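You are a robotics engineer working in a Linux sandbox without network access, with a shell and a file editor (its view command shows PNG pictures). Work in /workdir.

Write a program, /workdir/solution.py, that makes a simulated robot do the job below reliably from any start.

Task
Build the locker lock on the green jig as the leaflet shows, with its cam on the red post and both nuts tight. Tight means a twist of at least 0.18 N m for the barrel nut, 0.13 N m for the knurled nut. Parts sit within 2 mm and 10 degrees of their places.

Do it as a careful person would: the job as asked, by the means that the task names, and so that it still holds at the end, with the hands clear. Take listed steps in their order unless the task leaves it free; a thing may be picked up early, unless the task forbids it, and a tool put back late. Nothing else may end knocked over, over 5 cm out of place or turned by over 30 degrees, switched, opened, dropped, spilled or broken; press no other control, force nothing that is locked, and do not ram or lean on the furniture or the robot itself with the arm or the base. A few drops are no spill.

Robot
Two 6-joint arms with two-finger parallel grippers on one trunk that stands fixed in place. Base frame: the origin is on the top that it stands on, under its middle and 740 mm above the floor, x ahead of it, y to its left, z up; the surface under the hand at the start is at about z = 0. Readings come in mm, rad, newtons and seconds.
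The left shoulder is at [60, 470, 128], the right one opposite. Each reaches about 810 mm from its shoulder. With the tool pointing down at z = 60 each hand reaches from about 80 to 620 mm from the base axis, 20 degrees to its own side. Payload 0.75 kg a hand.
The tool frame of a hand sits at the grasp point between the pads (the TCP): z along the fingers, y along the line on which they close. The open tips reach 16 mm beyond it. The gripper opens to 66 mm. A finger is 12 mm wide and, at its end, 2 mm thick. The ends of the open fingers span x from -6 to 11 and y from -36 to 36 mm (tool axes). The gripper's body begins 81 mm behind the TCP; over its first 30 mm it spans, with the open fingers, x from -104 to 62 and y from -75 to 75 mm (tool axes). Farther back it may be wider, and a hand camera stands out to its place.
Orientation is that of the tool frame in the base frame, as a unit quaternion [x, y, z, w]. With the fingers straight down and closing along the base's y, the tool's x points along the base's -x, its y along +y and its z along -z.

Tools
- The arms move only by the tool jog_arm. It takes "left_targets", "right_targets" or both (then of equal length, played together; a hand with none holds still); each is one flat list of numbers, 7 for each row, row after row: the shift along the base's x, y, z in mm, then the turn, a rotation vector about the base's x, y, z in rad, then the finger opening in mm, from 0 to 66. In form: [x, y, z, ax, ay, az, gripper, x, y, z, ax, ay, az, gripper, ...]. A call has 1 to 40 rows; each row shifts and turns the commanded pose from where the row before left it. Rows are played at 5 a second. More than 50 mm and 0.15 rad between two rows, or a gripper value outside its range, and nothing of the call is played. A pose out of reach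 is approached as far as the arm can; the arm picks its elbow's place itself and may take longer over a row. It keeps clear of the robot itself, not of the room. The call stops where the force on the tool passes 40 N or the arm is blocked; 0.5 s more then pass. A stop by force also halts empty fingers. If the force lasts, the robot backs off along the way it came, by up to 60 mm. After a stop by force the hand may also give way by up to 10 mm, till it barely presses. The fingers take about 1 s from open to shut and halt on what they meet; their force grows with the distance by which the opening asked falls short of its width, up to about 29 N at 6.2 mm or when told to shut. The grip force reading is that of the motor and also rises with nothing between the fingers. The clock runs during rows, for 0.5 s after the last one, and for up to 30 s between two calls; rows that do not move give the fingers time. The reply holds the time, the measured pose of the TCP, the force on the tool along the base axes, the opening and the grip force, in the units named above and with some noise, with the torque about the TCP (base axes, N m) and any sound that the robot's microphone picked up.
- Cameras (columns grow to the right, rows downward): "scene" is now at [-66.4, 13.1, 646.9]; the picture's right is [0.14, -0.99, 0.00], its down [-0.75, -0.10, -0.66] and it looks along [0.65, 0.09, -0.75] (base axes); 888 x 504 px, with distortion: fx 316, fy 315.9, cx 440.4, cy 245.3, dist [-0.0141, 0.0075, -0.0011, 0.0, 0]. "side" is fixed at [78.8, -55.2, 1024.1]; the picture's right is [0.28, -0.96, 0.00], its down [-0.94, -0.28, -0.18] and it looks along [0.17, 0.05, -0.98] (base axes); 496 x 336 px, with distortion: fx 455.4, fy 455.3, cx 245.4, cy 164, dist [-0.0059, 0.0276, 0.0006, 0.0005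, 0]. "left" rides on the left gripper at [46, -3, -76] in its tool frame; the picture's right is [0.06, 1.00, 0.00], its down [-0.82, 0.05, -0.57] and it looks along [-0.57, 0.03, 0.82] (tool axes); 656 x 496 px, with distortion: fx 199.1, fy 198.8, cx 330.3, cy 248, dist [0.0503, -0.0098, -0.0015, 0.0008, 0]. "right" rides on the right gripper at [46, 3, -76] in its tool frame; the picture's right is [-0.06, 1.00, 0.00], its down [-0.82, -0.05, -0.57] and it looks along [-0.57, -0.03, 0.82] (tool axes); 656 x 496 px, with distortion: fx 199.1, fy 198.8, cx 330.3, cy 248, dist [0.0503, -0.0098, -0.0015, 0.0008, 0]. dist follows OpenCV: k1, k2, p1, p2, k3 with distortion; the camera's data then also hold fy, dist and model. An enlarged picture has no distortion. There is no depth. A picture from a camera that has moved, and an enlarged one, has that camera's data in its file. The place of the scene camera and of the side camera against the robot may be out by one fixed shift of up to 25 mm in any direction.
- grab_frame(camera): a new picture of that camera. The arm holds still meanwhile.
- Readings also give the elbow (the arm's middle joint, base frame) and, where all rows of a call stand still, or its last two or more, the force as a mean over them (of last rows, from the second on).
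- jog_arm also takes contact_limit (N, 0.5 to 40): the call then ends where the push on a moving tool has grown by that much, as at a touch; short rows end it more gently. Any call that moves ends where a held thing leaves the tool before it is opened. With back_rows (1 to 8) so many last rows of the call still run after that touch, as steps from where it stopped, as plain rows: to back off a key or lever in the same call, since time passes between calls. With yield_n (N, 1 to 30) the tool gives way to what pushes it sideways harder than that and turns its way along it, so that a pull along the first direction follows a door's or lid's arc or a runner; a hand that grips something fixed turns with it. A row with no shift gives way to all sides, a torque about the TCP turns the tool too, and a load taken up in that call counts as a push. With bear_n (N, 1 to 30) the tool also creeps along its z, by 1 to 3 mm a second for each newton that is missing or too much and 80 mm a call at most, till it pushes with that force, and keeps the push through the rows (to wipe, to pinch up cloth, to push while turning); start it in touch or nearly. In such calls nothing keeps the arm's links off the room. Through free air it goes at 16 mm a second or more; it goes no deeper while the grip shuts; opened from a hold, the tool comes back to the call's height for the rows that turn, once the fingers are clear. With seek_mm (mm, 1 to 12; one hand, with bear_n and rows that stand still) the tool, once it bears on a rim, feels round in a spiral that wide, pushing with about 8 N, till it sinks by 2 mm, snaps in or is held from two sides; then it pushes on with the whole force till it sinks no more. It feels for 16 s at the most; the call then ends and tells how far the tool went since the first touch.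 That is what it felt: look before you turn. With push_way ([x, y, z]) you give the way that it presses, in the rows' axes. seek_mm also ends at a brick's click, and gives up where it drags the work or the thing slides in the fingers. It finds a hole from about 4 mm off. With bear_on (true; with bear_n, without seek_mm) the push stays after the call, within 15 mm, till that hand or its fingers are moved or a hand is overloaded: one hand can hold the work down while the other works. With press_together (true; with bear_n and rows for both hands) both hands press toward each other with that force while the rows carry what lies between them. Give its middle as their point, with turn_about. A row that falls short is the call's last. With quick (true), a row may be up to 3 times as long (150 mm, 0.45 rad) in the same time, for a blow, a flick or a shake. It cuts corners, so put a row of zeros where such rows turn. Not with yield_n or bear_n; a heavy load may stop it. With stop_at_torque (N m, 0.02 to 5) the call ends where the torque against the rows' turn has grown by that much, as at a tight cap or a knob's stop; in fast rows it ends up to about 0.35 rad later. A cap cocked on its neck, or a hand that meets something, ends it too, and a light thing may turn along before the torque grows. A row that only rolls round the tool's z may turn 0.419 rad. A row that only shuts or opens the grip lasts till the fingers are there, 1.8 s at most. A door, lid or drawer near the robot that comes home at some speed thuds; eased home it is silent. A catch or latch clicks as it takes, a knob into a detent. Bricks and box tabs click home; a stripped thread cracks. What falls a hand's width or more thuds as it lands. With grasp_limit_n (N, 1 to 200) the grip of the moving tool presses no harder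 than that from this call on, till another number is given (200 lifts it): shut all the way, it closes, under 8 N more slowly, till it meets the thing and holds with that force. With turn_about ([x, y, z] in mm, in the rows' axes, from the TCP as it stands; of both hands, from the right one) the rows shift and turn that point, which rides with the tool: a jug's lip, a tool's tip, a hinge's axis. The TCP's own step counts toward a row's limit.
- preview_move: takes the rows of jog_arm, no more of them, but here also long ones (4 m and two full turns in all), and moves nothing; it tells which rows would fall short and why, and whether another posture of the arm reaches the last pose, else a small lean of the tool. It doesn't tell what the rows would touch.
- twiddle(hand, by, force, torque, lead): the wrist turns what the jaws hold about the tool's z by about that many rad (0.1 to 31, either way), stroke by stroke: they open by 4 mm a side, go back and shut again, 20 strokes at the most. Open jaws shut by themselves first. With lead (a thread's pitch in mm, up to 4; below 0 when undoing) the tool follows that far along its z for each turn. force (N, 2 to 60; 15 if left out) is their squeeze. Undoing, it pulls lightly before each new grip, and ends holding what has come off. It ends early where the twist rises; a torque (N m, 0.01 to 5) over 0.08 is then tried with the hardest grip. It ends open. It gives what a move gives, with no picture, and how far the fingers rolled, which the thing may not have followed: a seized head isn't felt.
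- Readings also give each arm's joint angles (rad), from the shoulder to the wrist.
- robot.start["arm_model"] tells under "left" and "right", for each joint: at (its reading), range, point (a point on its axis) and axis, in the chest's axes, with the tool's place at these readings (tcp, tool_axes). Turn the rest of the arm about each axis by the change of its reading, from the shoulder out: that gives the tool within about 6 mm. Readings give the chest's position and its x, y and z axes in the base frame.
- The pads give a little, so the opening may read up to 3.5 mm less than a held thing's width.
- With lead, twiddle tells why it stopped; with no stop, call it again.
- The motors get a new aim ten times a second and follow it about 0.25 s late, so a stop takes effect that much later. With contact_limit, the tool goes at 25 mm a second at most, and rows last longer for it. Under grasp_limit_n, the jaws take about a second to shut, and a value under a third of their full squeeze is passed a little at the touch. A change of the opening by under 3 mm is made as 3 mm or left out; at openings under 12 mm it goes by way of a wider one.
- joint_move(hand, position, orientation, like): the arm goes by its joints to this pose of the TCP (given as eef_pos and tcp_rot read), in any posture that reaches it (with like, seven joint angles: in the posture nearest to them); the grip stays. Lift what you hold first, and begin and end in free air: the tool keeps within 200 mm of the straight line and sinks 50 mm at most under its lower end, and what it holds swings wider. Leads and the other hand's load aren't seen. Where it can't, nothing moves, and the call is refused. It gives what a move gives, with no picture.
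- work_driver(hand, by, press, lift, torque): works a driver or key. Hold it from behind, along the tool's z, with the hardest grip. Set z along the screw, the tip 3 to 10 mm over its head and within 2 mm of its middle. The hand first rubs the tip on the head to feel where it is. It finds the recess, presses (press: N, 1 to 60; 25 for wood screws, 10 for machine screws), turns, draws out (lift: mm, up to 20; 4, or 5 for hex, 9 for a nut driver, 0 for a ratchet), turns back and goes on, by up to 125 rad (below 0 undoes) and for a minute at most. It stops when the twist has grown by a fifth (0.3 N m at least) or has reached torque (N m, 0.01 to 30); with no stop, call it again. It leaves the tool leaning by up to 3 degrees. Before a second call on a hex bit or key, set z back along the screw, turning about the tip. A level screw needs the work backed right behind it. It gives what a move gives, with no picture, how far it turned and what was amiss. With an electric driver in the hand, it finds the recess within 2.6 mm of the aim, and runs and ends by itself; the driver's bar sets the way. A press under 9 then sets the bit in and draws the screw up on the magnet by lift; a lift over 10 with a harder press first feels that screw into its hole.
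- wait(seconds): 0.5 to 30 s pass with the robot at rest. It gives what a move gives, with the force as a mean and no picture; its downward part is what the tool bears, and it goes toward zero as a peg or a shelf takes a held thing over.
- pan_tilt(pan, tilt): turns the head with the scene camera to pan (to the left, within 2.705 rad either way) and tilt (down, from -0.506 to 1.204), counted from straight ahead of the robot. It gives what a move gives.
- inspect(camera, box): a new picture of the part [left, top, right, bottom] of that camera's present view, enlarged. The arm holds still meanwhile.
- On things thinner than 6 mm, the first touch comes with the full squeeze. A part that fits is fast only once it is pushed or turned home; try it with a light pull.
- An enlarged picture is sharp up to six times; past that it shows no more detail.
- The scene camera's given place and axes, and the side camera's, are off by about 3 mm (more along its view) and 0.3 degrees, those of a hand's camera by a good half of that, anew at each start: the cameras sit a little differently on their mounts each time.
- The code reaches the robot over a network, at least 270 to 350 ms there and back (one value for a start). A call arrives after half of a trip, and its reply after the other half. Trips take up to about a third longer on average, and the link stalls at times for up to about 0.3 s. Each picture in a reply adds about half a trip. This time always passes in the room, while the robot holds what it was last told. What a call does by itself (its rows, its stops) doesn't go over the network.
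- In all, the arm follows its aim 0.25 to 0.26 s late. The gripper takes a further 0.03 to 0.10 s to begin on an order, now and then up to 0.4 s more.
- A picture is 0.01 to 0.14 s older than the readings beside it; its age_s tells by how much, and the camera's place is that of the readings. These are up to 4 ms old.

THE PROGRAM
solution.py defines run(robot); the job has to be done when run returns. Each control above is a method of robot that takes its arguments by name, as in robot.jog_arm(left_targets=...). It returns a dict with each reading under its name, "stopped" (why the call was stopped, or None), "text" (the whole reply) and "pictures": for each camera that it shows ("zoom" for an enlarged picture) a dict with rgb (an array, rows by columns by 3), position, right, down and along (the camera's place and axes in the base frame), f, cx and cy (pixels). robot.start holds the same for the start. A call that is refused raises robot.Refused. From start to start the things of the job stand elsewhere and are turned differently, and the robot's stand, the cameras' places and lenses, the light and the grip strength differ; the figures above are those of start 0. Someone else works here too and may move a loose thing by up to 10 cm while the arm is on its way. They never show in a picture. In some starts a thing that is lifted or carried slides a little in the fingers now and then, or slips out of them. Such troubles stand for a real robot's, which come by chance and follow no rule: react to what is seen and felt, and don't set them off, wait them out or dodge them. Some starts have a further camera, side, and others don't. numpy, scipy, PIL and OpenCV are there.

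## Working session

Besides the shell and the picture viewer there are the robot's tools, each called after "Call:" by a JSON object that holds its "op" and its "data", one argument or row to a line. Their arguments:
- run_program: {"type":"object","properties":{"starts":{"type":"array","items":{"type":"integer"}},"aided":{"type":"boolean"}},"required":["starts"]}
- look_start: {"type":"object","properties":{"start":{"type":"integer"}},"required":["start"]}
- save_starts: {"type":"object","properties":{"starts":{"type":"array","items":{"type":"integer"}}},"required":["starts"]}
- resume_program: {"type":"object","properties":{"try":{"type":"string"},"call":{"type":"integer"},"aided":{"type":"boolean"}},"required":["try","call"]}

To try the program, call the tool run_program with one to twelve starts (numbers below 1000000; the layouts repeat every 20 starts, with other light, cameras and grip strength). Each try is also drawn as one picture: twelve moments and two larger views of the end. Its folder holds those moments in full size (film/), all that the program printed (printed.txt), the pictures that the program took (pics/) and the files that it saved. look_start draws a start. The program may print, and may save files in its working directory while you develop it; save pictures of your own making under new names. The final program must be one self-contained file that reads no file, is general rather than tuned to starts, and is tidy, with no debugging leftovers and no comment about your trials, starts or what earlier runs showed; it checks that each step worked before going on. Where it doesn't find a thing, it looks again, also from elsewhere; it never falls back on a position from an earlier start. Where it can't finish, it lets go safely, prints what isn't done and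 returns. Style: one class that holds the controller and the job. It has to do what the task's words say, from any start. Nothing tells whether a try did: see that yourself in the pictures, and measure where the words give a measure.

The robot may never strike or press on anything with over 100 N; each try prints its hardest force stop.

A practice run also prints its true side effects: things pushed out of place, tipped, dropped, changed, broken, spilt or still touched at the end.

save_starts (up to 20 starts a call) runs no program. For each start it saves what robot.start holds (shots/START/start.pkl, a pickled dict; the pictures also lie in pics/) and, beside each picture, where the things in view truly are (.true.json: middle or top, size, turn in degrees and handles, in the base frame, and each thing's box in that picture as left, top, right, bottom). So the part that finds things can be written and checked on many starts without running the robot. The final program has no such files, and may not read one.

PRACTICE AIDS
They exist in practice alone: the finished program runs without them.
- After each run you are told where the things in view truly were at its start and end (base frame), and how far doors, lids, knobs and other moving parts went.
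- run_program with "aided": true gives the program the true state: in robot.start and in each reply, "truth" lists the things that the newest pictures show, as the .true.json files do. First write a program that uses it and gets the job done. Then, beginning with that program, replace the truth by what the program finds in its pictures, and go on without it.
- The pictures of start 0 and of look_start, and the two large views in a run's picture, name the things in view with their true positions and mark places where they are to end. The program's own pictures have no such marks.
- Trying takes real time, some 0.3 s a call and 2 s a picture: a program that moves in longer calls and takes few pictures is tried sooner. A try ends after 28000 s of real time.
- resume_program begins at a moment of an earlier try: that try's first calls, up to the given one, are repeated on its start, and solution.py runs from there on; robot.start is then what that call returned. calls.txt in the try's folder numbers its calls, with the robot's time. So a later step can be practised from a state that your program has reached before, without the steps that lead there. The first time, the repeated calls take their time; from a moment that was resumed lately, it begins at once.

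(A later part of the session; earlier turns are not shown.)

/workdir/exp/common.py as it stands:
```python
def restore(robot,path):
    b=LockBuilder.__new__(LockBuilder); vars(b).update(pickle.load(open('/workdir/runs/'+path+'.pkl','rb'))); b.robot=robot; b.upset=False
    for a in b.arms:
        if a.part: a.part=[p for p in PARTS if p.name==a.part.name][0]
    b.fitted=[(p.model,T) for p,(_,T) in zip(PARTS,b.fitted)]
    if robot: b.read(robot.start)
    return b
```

```bash
cd /workdir && python tools/build.py final && wc -l solution.py && awk 'length>120 {print FILENAME":"FNR": "$0}' solution.py
```

```text
1836 lines
smoke ok
1836 solution.py
solution.py:339:     make_part("barrel", BARREL, 180, tilts=(18, 36, 60, 85, 106, 130, 155, 180), jaws=(0, 180), flips=False, seat=30.9, entry=49,
solution.py:1496:                     lowest = apply(tool, np.vstack([apply(arm.grip, part.points), finger_points(arm.width)]))[:, 2].min()
```

```bash
cd /workdir && cat tools/build.py && cat tools/ed.py && wc -l src/*
```

```text
"""build.py [experiment.py]  -> debug build ; build.py final -> clean build"""
import sys,glob,re
src=''.join(open(f).read() for f in sorted(glob.glob('/workdir/src/*.py')))
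if sys.argv[1:2]==['final']:
    out=''.join(l for l in src.splitlines(True) if not l.rstrip().endswith('#D'))
else:
    out=src+'\n\n'+open('/workdir/tools/debug.py').read()+'\n'+(open(sys.argv[1]).read() if sys.argv[1:] else 'def job(robot): LockBuilder(robot).run()\n')+'''
def run(robot):
    robot=Spy(robot)
    try: job(robot)
    except BaseException:
        import traceback; dbg(traceback.format_exc()); print('END:',traceback.format_exc().splitlines()[-1][:150])
    finally: robot.save()
'''
compile(out,'solution.py','exec'); open('/workdir/solution.py','w').write(out); print(len(out.splitlines()),'lines')

import symtable,builtins
top=symtable.symtable(out,'s','exec'); G={x.get_name() for x in top.get_symbols() if x.is_assigned() or x.is_imported()}|set(dir(builtins))
def walk(t):
    for x in t.get_symbols():
        if x.is_global() and x.is_referenced() and x.get_name() not in G: print('UNDEFINED',x.get_name(),'in',t.get_name())
    for c in t.get_children(): walk(c)
walk(top)
for m in set(re.findall(r'self\.(\w+)\(',out)):
    if f'def {m}(' not in out: print('NO METHOD',m)
for m in re.findall(r'def (\w+)\(',src):
    if len(re.findall(r'\b'+m+r'\b',src))<2 and m!='__init__': print('UNUSED',m)

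import os,tempfile,pickle,runpy
if len(sys.argv)==1 or sys.argv[1]=='final':
    os.chdir(tempfile.mkdtemp())
    class R:
        start=pickle.load(open('/workdir/shots/0/start.pkl','rb')); n=0
        class Refused(Exception): pass
        def __getattr__(s,n):
            def f(**k):
                R.n+=1
                if R.n>5: raise KeyboardInterrupt('smoke ok')
                return {'stopped':None,'text':'',**R.start}
            return f
    try: runpy.run_path('/workdir/solution.py')['run'](R())
    except KeyboardInterrupt as e: print(e)
import re
def sub(f,a,b,n=1):
    s=open('/workdir/src/'+f).read(); assert s.count(a)>=1,(f,a[:60]); assert n==0 or s.count(a)==n,(f,a[:60],s.count(a))
    open('/workdir/src/'+f,'w').write(s.replace(a,b))
def redo(f,name,new):
    """replace the def called name (method or function) by new"""
    s=open('/workdir/src/'+f).read()
    m=re.search(r'^( *)def '+name+r'\(',s,re.M); assert m,name
    ind=len(m.group(1)); rest=s[m.end():]
    e=re.search(r'\n+(?= {0,%d}\S)'%ind,rest); end=m.end()+e.start() if e else len(s.rstrip('\n'))
    open('/workdir/src/'+f,'w').write(s[:m.start()]+new.strip('\n')+s[end:] if new else s[:m.start()].rstrip('\n')+s[end:])
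   251 src/a_geom.py
   168 src/b_models.py
   287 src/c_vision.py
    41 src/d_arm.py
   194 src/e_class.py
   293 src/f_plan.py
   637 src/g_job.py
  1871 total
```

```bash
cd /workdir && sed -n 1,420p solution.py
```

```text
"""Builds the locker lock on its jig.

Every thing is known by a model of stacked prisms and is located by fitting the model's edges to
enlarged pictures. The scene camera finds the parts; the hand cameras guide picking and fitting.
Lengths are in mm, angles in rad, and a pose is a 4 x 4 matrix.
"""
from itertools import product
from types import SimpleNamespace as Record

import cv2
import numpy as np
from scipy.optimize import least_squares
from scipy.spatial.transform import Rotation

DEG = np.pi / 180
UP = np.array([0.0, 0.0, 1.0])


# ---------------------------------------------------------------- poses

def pose(place=(0, 0, 0), turn=(0, 0, 0)):
    result = np.eye(4)
    result[:3, :3] = cv2.Rodrigues(np.array(turn, float))[0]
    result[:3, 3] = place
    return result


def spin(angle):
    return pose(turn=(0, 0, angle))


def rise(height):
    return pose((0, 0, height))


def inv(frame):
    result = np.eye(4)
    result[:3, :3] = frame[:3, :3].T
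    result[:3, 3] = -frame[:3, 3] @ frame[:3, :3]
    return result


def apply(frame, points):
    return np.asarray(points, float) @ frame[:3, :3].T + frame[:3, 3]


def moved(frame, step):
    """The frame shifted by step[:3] and turned about its own origin by step[3:]."""
    result = pose(frame[:3, 3] + step[:3], step[3:])
    result[:3, :3] = result[:3, :3] @ frame[:3, :3]
    return result


def gap(start, end):
    """The step that moves one frame onto another."""
    turn = Rotation.from_matrix(end[:3, :3] @ start[:3, :3].T).as_rotvec()
    return np.concatenate([end[:3, 3] - start[:3, 3], turn])


def norm(vectors):
    return np.linalg.norm(vectors, axis=-1)


def unit(vectors):
    return vectors / np.maximum(norm(vectors), 1e-9)[..., None]


def wrap(angle, period=2 * np.pi):
    return (angle + period / 2) % period - period / 2


def yaw_of(frame):
    return np.arctan2(frame[1, 0] - frame[0, 1], frame[0, 0] + frame[1, 1])


def tilt_of(frame):
    return np.arccos(np.clip(frame[2, 2], -1, 1))


def heading(angle):
    return np.stack([np.cos(angle), np.sin(angle), 0 * np.asarray(angle)], -1)


def around(point, radius, count=8):
    return np.asarray(point) + radius * heading(np.arange(count) * 2 * np.pi / count)


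# ---------------------------------------------------------------- shapes

def outline(radius=np.inf, flats=(), at=(0, 0), corner=0.0):
    """A convex outline: a disc cut by flats (direction, distance), with corners rounded so much."""
    flats = np.array(flats, float).reshape(-1, 2)
    at = np.array([*at, 0.0])
    normals = heading(flats[:, 0])
    return Record(radius=radius, at=at, corner=corner, normals=normals, limits=flats[:, 1] + normals @ at)


def oblong(length, width, at=(0, 0), corner=0.0):
    return outline(flats=[(k * np.pi / 2, (width if k % 2 else length) / 2) for k in range(4)], at=at, corner=corner)


def hexagon(across, at=(0, 0), turn=0.0):
    return outline(flats=[(turn + k * np.pi / 3, across / 2) for k in range(6)], at=at)


def double_d(radius, across):
    return outline(radius, [(np.pi / 2, across / 2), (-np.pi / 2, across / 2)])


def prism(low, high, shape, holes=(), chamfer=0.0, bevel=0.0, trust=1.0):
    """An upright solid. A chamfer cuts its top edge, a bevel rounds all; trust weighs its outer edges."""
    return Record(low=low, high=high, shape=shape, holes=holes, chamfer=chamfer, bevel=bevel, trust=trust,
                  normals=np.vstack([shape.normals, UP, -UP]), limits=np.r_[shape.limits, high - chamfer, -low])


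def beyond(shape, points):
    """How far the points lie outside an outline, seen from above."""
    result = norm((points - shape.at)[..., :2]) - shape.radius
    if len(shape.limits):
        result = np.maximum(result, (points @ shape.normals.T - shape.limits).max(-1))
    return result


def trace(shape, step):
    """Points along an outline with their outward normals, and its sharp corners."""
    points, normals, corners = [], [], []
    if np.isfinite(shape.radius):
        count = max(16, 4 * int(np.pi * shape.radius / step / 2))
        out = heading((np.arange(count) + 0.5) * 2 * np.pi / count)
        out = out[beyond(shape, shape.at + shape.radius * out) < 1e-6]
        points.append(shape.at + shape.radius * out)
        normals.append(out)
    depths = shape.limits - shape.normals @ shape.at
    for out, depth in zip(shape.normals, depths):
        along = np.cross(UP, out)
        ahead = shape.normals @ along > 1e-6
        ends = (depths - depth * shape.normals @ out)[ahead] / (shape.normals @ along)[ahead]
        half = min([np.sqrt(shape.radius ** 2 - depth ** 2), *ends])
        count = max(2, int(2 * (half - shape.corner) / step + 0.37))
        places = ((np.arange(count) + 0.5) / count * 2 - 1) * (half - shape.corner)
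        points.append(shape.at + depth * out + places[:, None] * along)
        normals.append(np.tile(out, (count, 1)))
        if not shape.corner and not np.isfinite(shape.radius):
            corners.append(shape.at + depth * out + half * along)
    return np.vstack(points), np.vstack(normals), corners


def body(step, *prisms):
    """A model: its prisms, and points along their level edges with the normals of both faces."""
    rows = []

    def ring(points, height, walls, face, solid, trust, rounded=False):
        same = np.ones((len(points), 1))
        centres = points + height * UP - solid.bevel * (walls + face * UP)
        rows.append(np.hstack([centres, walls, same * [face, solid.bevel, rounded or solid.bevel > 0, trust]]))

    for solid in prisms:
        points, walls, solid.corners = trace(solid.shape, step)
        ring(points, solid.low, walls, -1, solid, solid.trust)
        ring(points - solid.chamfer * walls, solid.high, walls, 1, solid, solid.trust)
        if solid.chamfer:
            ring(points, solid.high - solid.chamfer, walls, 1, solid, solid.trust, rounded=True)
        for hole in solid.holes:
            points, walls, _ = trace(hole, step)
            ring(points, solid.low, -walls, -1, solid, 1.0)
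            ring(points, solid.high, -walls, 1, solid, 1.0)
    rows = np.vstack(rows)
    keep = rows[:, 9] > 0
    for solid in prisms:
        flush = np.where(rows[:, 6] > 0, solid.high, solid.low) == rows[:, 2]
        inside = beyond(solid.shape, rows[:, :3] + 0.05 * rows[:, 3:6]) < -solid.chamfer
        for hole in solid.holes:
            inside &= beyond(hole, rows[:, :3] + 0.05 * rows[:, 3:6]) > 0
            keep &= ~((np.where(rows[:, 6] > 0, solid.low, solid.high) == rows[:, 2])
                      & (np.abs(beyond(hole, rows[:, :3])) < 0.01))
        keep &= ~(flush & inside)
    rows = rows[keep]
    return Record(prisms=prisms, step=step, points=rows[:, :3], walls=rows[:, 3:6], faces=rows[:, 6],
                  bevels=rows[:, 7], rounded=rows[:, 8] > 0, trust=rows[:, 9],
                  height=max(solid.high for solid in prisms))


def crossing(shape, normals, limits, points, rays, grow):
    """Where the rays enter and leave a convex solid, as shares of their lengths."""
    enter, leave = np.zeros(len(points)), np.ones(len(points))
    if len(limits):
        speed = rays @ normals.T + 1e-12
        at = (limits + grow - points @ normals.T) / speed
        enter = np.maximum(enter, np.where(speed < 0, at, 0).max(1))
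        leave = np.minimum(leave, np.where(speed > 0, at, 1).min(1))
    if np.isfinite(shape.radius):
        start, flat = (points - shape.at)[:, :2], rays[:, :2]
        square = (flat ** 2).sum(1) + 1e-12
        middle = -(start * flat).sum(1) / square
        half = np.sqrt(np.maximum(middle ** 2 - ((start ** 2).sum(1) - (shape.radius + grow) ** 2) / square, 0))
        enter, leave = np.maximum(enter, middle - half), np.minimum(leave, middle + half)
    return enter, leave


def hidden(model, points, eye, grow):
    """Which points the model, grown by so much, hides from the eye."""
    result = np.zeros(len(points), bool)
    rays = eye - points
    for solid in model.prisms:
        enter, leave = crossing(solid.shape, solid.normals, solid.limits, points, rays, grow - 0.5 * solid.bevel)
        hit = leave > enter
        for hole in solid.holes:
            first, last = crossing(hole, hole.normals, hole.limits, points, rays, -grow)
            hit &= (enter < first) | (leave > last)
        result |= hit
    return result


def edges(model, eye):
    """The model's edges that the eye sees: points, directions and weights. One without prisms is all wire."""
    if not model.prisms:
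        return model.points, model.directions, np.ones(len(model.points))
    sight = unit(eye - model.points)
    along = np.cross(UP, model.walls)
    faces = model.faces[:, None] * UP
    wall_seen, face_seen = (sight * model.walls).sum(1), (sight * faces).sum(1)
    out = unit(np.cross(along, sight))
    out *= np.sign((out * (model.walls + faces)).sum(1))[:, None]
    keep = np.where(model.rounded, wall_seen * face_seen < 0, (wall_seen > 0) | (face_seen > 0))
    points, directions = [(model.points + model.bevels[:, None] * out)[keep]], [along[keep]]
    weights = [model.trust[keep]]
    for solid in model.prisms:
        shape, feet = solid.shape, np.reshape(solid.corners, (-1, 3))
        count = int((solid.high - solid.chamfer - solid.low) / model.step / 2 + 0.37)
        if not solid.trust or not count:
            continue
        to_eye = (eye - shape.at)[:2]
        if norm(to_eye) > shape.radius:
            sides = np.arctan2(to_eye[1], to_eye[0]) + np.array([-1, 1]) * np.arccos(shape.radius / norm(to_eye))
            feet = shape.at + shape.radius * heading(sides)
            feet = feet[beyond(shape, feet) < 1e-6]
        elif solid.bevel and len(feet):
            signs = np.sign(feet - shape.at)
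            facing = (eye - feet) * signs
            out = unit(np.cross(UP, eye - feet))
            out *= np.sign((out * signs).sum(1))[:, None]
            feet = (feet + solid.bevel * (out - signs))[facing[:, 0] * facing[:, 1] < 0]
        heights = solid.low + (np.arange(count) + 0.5) / count * (solid.high - solid.chamfer - solid.low)
        points.append((feet[:, None] + heights[:, None] * UP).reshape(-1, 3))
        directions.append(np.tile(UP, (len(points[-1]), 1)))
        weights.append(np.full(len(points[-1]), solid.trust))
    points, directions, weights = np.vstack(points), np.vstack(directions), np.concatenate(weights)
    seen = ~hidden(model, points, eye, -0.03)
    return points[seen], directions[seen], weights[seen]


# ---------------------------------------------------------------- things

# The tints of the jig's post and of the boards, see tints().
RED, WOOD = (1.0, 0.0), (0.19, -0.12)

# The jig's origin lies on the table under its pedestal, with x toward the red post.
JIG = body(
    2.0,
    prism(0, 8, oblong(104, 136, (10, 0)), bevel=1.8),
    prism(-30, 7.9, oblong(100, 132, (10, 0)), trust=0),
    prism(8, 50.3, oblong(9.76, 13.71, (50, 0))),
    prism(8, 27.9, outline(12.77)),
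    prism(27.9, 37, oblong(7.76, 2.4)),
    *[prism(8, 11.9, hexagon(8.8, (x, y), np.pi / 2), chamfer=0.4) for x in (-31, 51) for y in (-56, 56)],
    *[prism(8, 33.6, oblong(27.6, 13.8, (0, y))) for y in (-46, 46)],
    *[prism(33.6, 40.9, outline(2.96, at=(0, y)), bevel=0.01) for y in (-46, 46)],
    *[prism(42.89, 42.9, outline(1.78, at=(0, y))) for y in (-46, 46)])

# A part's origin is the middle of its underside, with its axes as it sits on the jig.
PLUG = body(
    0.5,
    prism(0, 3, outline(10.5)),
    prism(3, 18.9, outline(8), bevel=0.01),
    prism(3, 20.89, outline(7.23), trust=0),
    prism(20.89, 20.9, outline(7.23)),
    prism(20.9, 25.7, oblong(8.13, 8.13)),
    prism(25.7, 35.2, outline(2.94), chamfer=0.95))
BARREL = body(
    0.6,
    prism(0, 2.7, outline(14.5), [outline(8.19)]),
    prism(2.7, 14.45, double_d(10.96, 19.6), [outline(8.19)]),
    prism(14.45, 16.9, outline(10), [outline(8.19)]),
    prism(-0.4, 0, outline(13.8), [outline(8.19)]))
PLATE = body(1.2, prism(0, 2.5, oblong(44, 110, corner=5),
                        [double_d(11.22, 20.18), outline(3.26, at=(0, 46)), outline(3.26, at=(0, -46))], trust=0.45))
WASHER = body(0.7, prism(0, 2, outline(16), [outline(11.4)]))
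NUT = body(0.7, prism(0, 7, hexagon(27), [outline(11.16)]))
DRIVE = body(0.6, prism(0, 2.1, outline(10.5), [oblong(8.52, 8.52)]))
CAM = body(
    0.8,
    prism(0, 3.2, outline(10.5), [oblong(8.52, 8.52)]),
    prism(0, 3.2, oblong(50.8, 19.07, (30.4, 0), 4), trust=0.45))
KNURL = body(0.6, prism(0, 8.9, outline(10.9), [outline(3.1)]))

BOARD = body(3.0, prism(0, 10, oblong(110, 170)), prism(-30, 9.9, oblong(109, 169), trust=0))
# The leaflet's origin is the middle of its lower edge, with x up the sheet.
LEAFLET = body(6.0, prism(-1, 0, oblong(297, 420, (148.5, 0))), prism(-90, -2, oblong(297, 420, (148.5, 0)), trust=0))
LEAFLET_LEAN = pose(turn=(0, -62 * DEG, 0))
BLOCK = body(50.0, prism(-400, 0, oblong(2000, 2000)))

# The robot's own stand, in its base frame: the camera's mast and the feet of the arms.
STAND = [(body(8.0, solid), frame) for solid, frame in (
    (prism(0, 25, outline(53)), pose()),
    (prism(0, 55, oblong(68, 68)), pose()),
    (prism(0, 400, outline(23)), pose((0, 0, 30), (0, -0.26, 0))),
    *[(solid, pose((60, y, 0))) for y in (-470, 470) for solid in (
        prism(0, 22, outline(103)), prism(0, 150, outline(66)), prism(0, 70, oblong(150, 110, (-130, 0))))])]


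def make_part(name, model, period, tilts=(14, 28, 43, 60, 80), **facts):
    """A part with what is known of it.

    period: the turn after which it looks the same, 0 if it is round. tilts: those at which it may rest.
    jaws: the turns of the jaws against it that meet its flats. flips: either side may be up.
    stand: how high its stand holds it over its board. pitch, torque: a nut's thread and the least twist
    at which it is tight, in N m. play: how far a nut drags its thread round in
    the jig before it gets tight, if that can be turned back. seat: the height of its underside in the lock.
    entry: the height at which it can first catch. past: the height under which it has found its way.
    width, pinch, reach: how wide it is gripped, at which of its points, and with which of the tool's.
    tint: its colour, see tints().
    """
    middle = (model.points.min(0) + model.points.max(0)) / 2
    size = norm(model.points - middle).max()
    level = [spin(turn) for turn in np.arange(0, max(period * DEG - 0.01, 0.01), min(15 * DEG, 5.5 / size))]
    askew = [pose(turn=lean) @ turn for tilt in np.multiply(tilts, DEG)
             for lean in around((0, 0, 0), tilt, 4 * int(4.5 * np.sin(tilt) + 1))
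             for turn in level[::max(1, len(level) // 2)]]
    facts = dict(jaws=None, flips=True, stand=0.0, pitch=0.0, play=0.0) | facts
    return Record(name=name, model=model, period=period * DEG, middle=middle, size=size, level=level,
                  askew=askew, flip=pose((0, 0, model.height), (np.pi, 0, 0)), plain=norm(facts["tint"]) < 0.3,
                  points=model.points[::len(model.points) // 90], **facts)


# In the leaflet's order.
PARTS = (
    make_part("plug", PLUG, 90, tilts=(25, 52, 75, 99, 120), flips=False, seat=27.6, entry=39, past=31,
              width=16, pinch=(0, 0, 12), reach=(3.3, 0, 11), tint=(-0.4, 0.47)),
    make_part("barrel", BARREL, 180, tilts=(18, 36, 60, 85, 106, 130, 155, 180), jaws=(0, 180), flips=False, seat=30.9, entry=49,
              past=34, width=19.6, pinch=(0, 0, 10), reach=(3.3, 0, 11), tint=(0.0, 0.04)),
    make_part("door plate", PLATE, 180, jaws=(90, 270), stand=10, seat=33.7, entry=47.8, past=37.5,
              width=44, pinch=(0, 0, 1.2), reach=(3.3, 0, 12.5), tint=(-0.44, 0.49)),
    make_part("large washer", WASHER, 0, stand=9, seat=36.1, entry=47.8, past=44,
              width=32, pinch=(0, 0, 1), reach=(3.3, 0, 13), tint=(-0.04, 0.15)),
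    make_part("barrel nut", NUT, 60, tilts=(20, 42, 66, 90), jaws=range(30, 360, 60), pitch=1.5, torque=0.18, seat=38.4,
              entry=47.8, past=47.5, width=27, pinch=(0, 0, 4), reach=(0, 0, 13.5), tint=(0.14, -0.5)),
    make_part("drive washer", DRIVE, 90, stand=9, seat=48.4, entry=53.6, past=52.3,
              width=21, pinch=(0, 0, 1), reach=(3.3, 0, 13), tint=(0.48, -0.29)),
    make_part("cam", CAM, 360, jaws=(0, 180), stand=9, seat=50.4, entry=53.6, past=52.2,
              width=19.1, pinch=(14, 0, 1.6), reach=(3.3, 0, 12.5), tint=(-0.08, 0.17)),
    make_part("knurled nut", KNURL, 0, tilts=(15, 35, 62, 90), pitch=1.0, torque=0.13, play=0.09, seat=53.5,
              entry=63.1, past=61, width=21.8, pinch=(0, 0, 5), reach=(0, 0, 13.5), tint=(0.14, -0.55)))


def convex(*planes):
    """A model of one convex solid. Each plane is given by its outward normal and one of its points."""
    planes = np.array(planes, float)
    normals = unit(planes[:, 0])
    solid = Record(shape=outline(), holes=(), bevel=0, normals=normals, limits=(normals * planes[:, 1]).sum(1))
    return Record(prisms=[solid], halo=0.7)


def wires(lines):
    """A model of straight edges, each given by its two ends."""
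    return Record(prisms=(), points=np.vstack([np.linspace(*line, 12) for line in lines]),
                  directions=np.repeat([unit(end - start) for start, end in lines], 12, 0))


def lattice(*spans):
    return np.stack(np.meshgrid(*(np.linspace(low, high, int((high - low) / 22) + 2) for low, high in spans)),
                    -1).reshape(-1, 3)


# The gripper, in the tool frame.
DOWN = pose(turn=(0, np.pi, 0))
FINGERS = {side: convex(((0, -side, -0.06), (0, 0, 16)), ((0, side, 0.39), (0, 1.5 * side, 16)),
                        ((1, 0, 0.28), (8.2, 0, 16)), ((-1, 0, 0.39), (-1.7, 0, 16)), ((0, 0, 1), (0, 0, 16)))
           for side in (-1, 1)}
FINGER_POINTS = np.array([(x, y, 16 - back) for back in (*np.arange(0, 45, 2.5), 47, 56, 66)
                          for x in np.linspace(-1.7 - 0.39 * back, 8.2 + 0.3 * back, 5)
                          for y in (0.06 * back, 1.5 + 0.39 * back)])
# The edges of the open fingers' ends that the hand camera sees against the background.
FINGERTIPS = wires([np.multiply(line, (1, side, 1)) for side in (-1, 1) for line in (
    ((-0.5, 32.93, 16), (7.5, 32.96, 16)), ((8.75, 34.63, 15), (11.83, 36.11, 4)),
    ((-1.88, 33.04, 15), (-6.17, 34.3, 4)))])
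HAND_POINTS = np.vstack([lattice((-20, 20), (-75, 75), (-100, -76)), lattice((42, 62), (-7, 7), (-88, -74)),
                         lattice((-100, -60), (-22, 22), (-104, -90)), lattice((-113, -99), (-22, 22), (-135, -116)),
                         lattice((-38, 32), (-30, 30), (-140, -126)), lattice((-35, 35), (-35, 35), (-225, -211))])


def finger_points(*openings):
    one = np.vstack([FINGER_POINTS + (0, opening / 2, 0) for opening in openings])
    return np.vstack([one, one * (1, -1, 1)])


def tips_at(spot, lean, turn):
    """The tool's pose with the lowest edge of its shut fingertips at the spot."""
    tool = pose(spot, lean) @ spin(turn) @ DOWN
    return tool @ pose((-3.3 + np.clip(20 * tool[2, 0], -4, 4), 0, -16))


def make_grip(part, turn, pitch=0.0):
    """The part's pose in the tool frame, with the jaws turned about its axis and the tool pitched off it."""
    corner = np.clip(6 * pitch, -3, 3)
    return pose(np.add(part.reach, (corner, 0, 0)), (0, pitch, 0)) @ inv(DOWN) @ spin(-turn) @ inv(pose(part.pinch))


def distance(things, points):
    """How far each point lies outside the nearest of the things, which are (model, pose)."""
    result = np.full(points.shape[:-1], np.inf)
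    for model, frame in things:
        local = apply(inv(frame), points)
        for solid in model.prisms:
            outside = np.maximum((local @ solid.normals.T - solid.limits).max(-1),
                                 norm((local - solid.shape.at)[..., :2]) - solid.shape.radius)
            result = np.minimum(result, outside)
    return result


# ---------------------------------------------------------------- pictures
```

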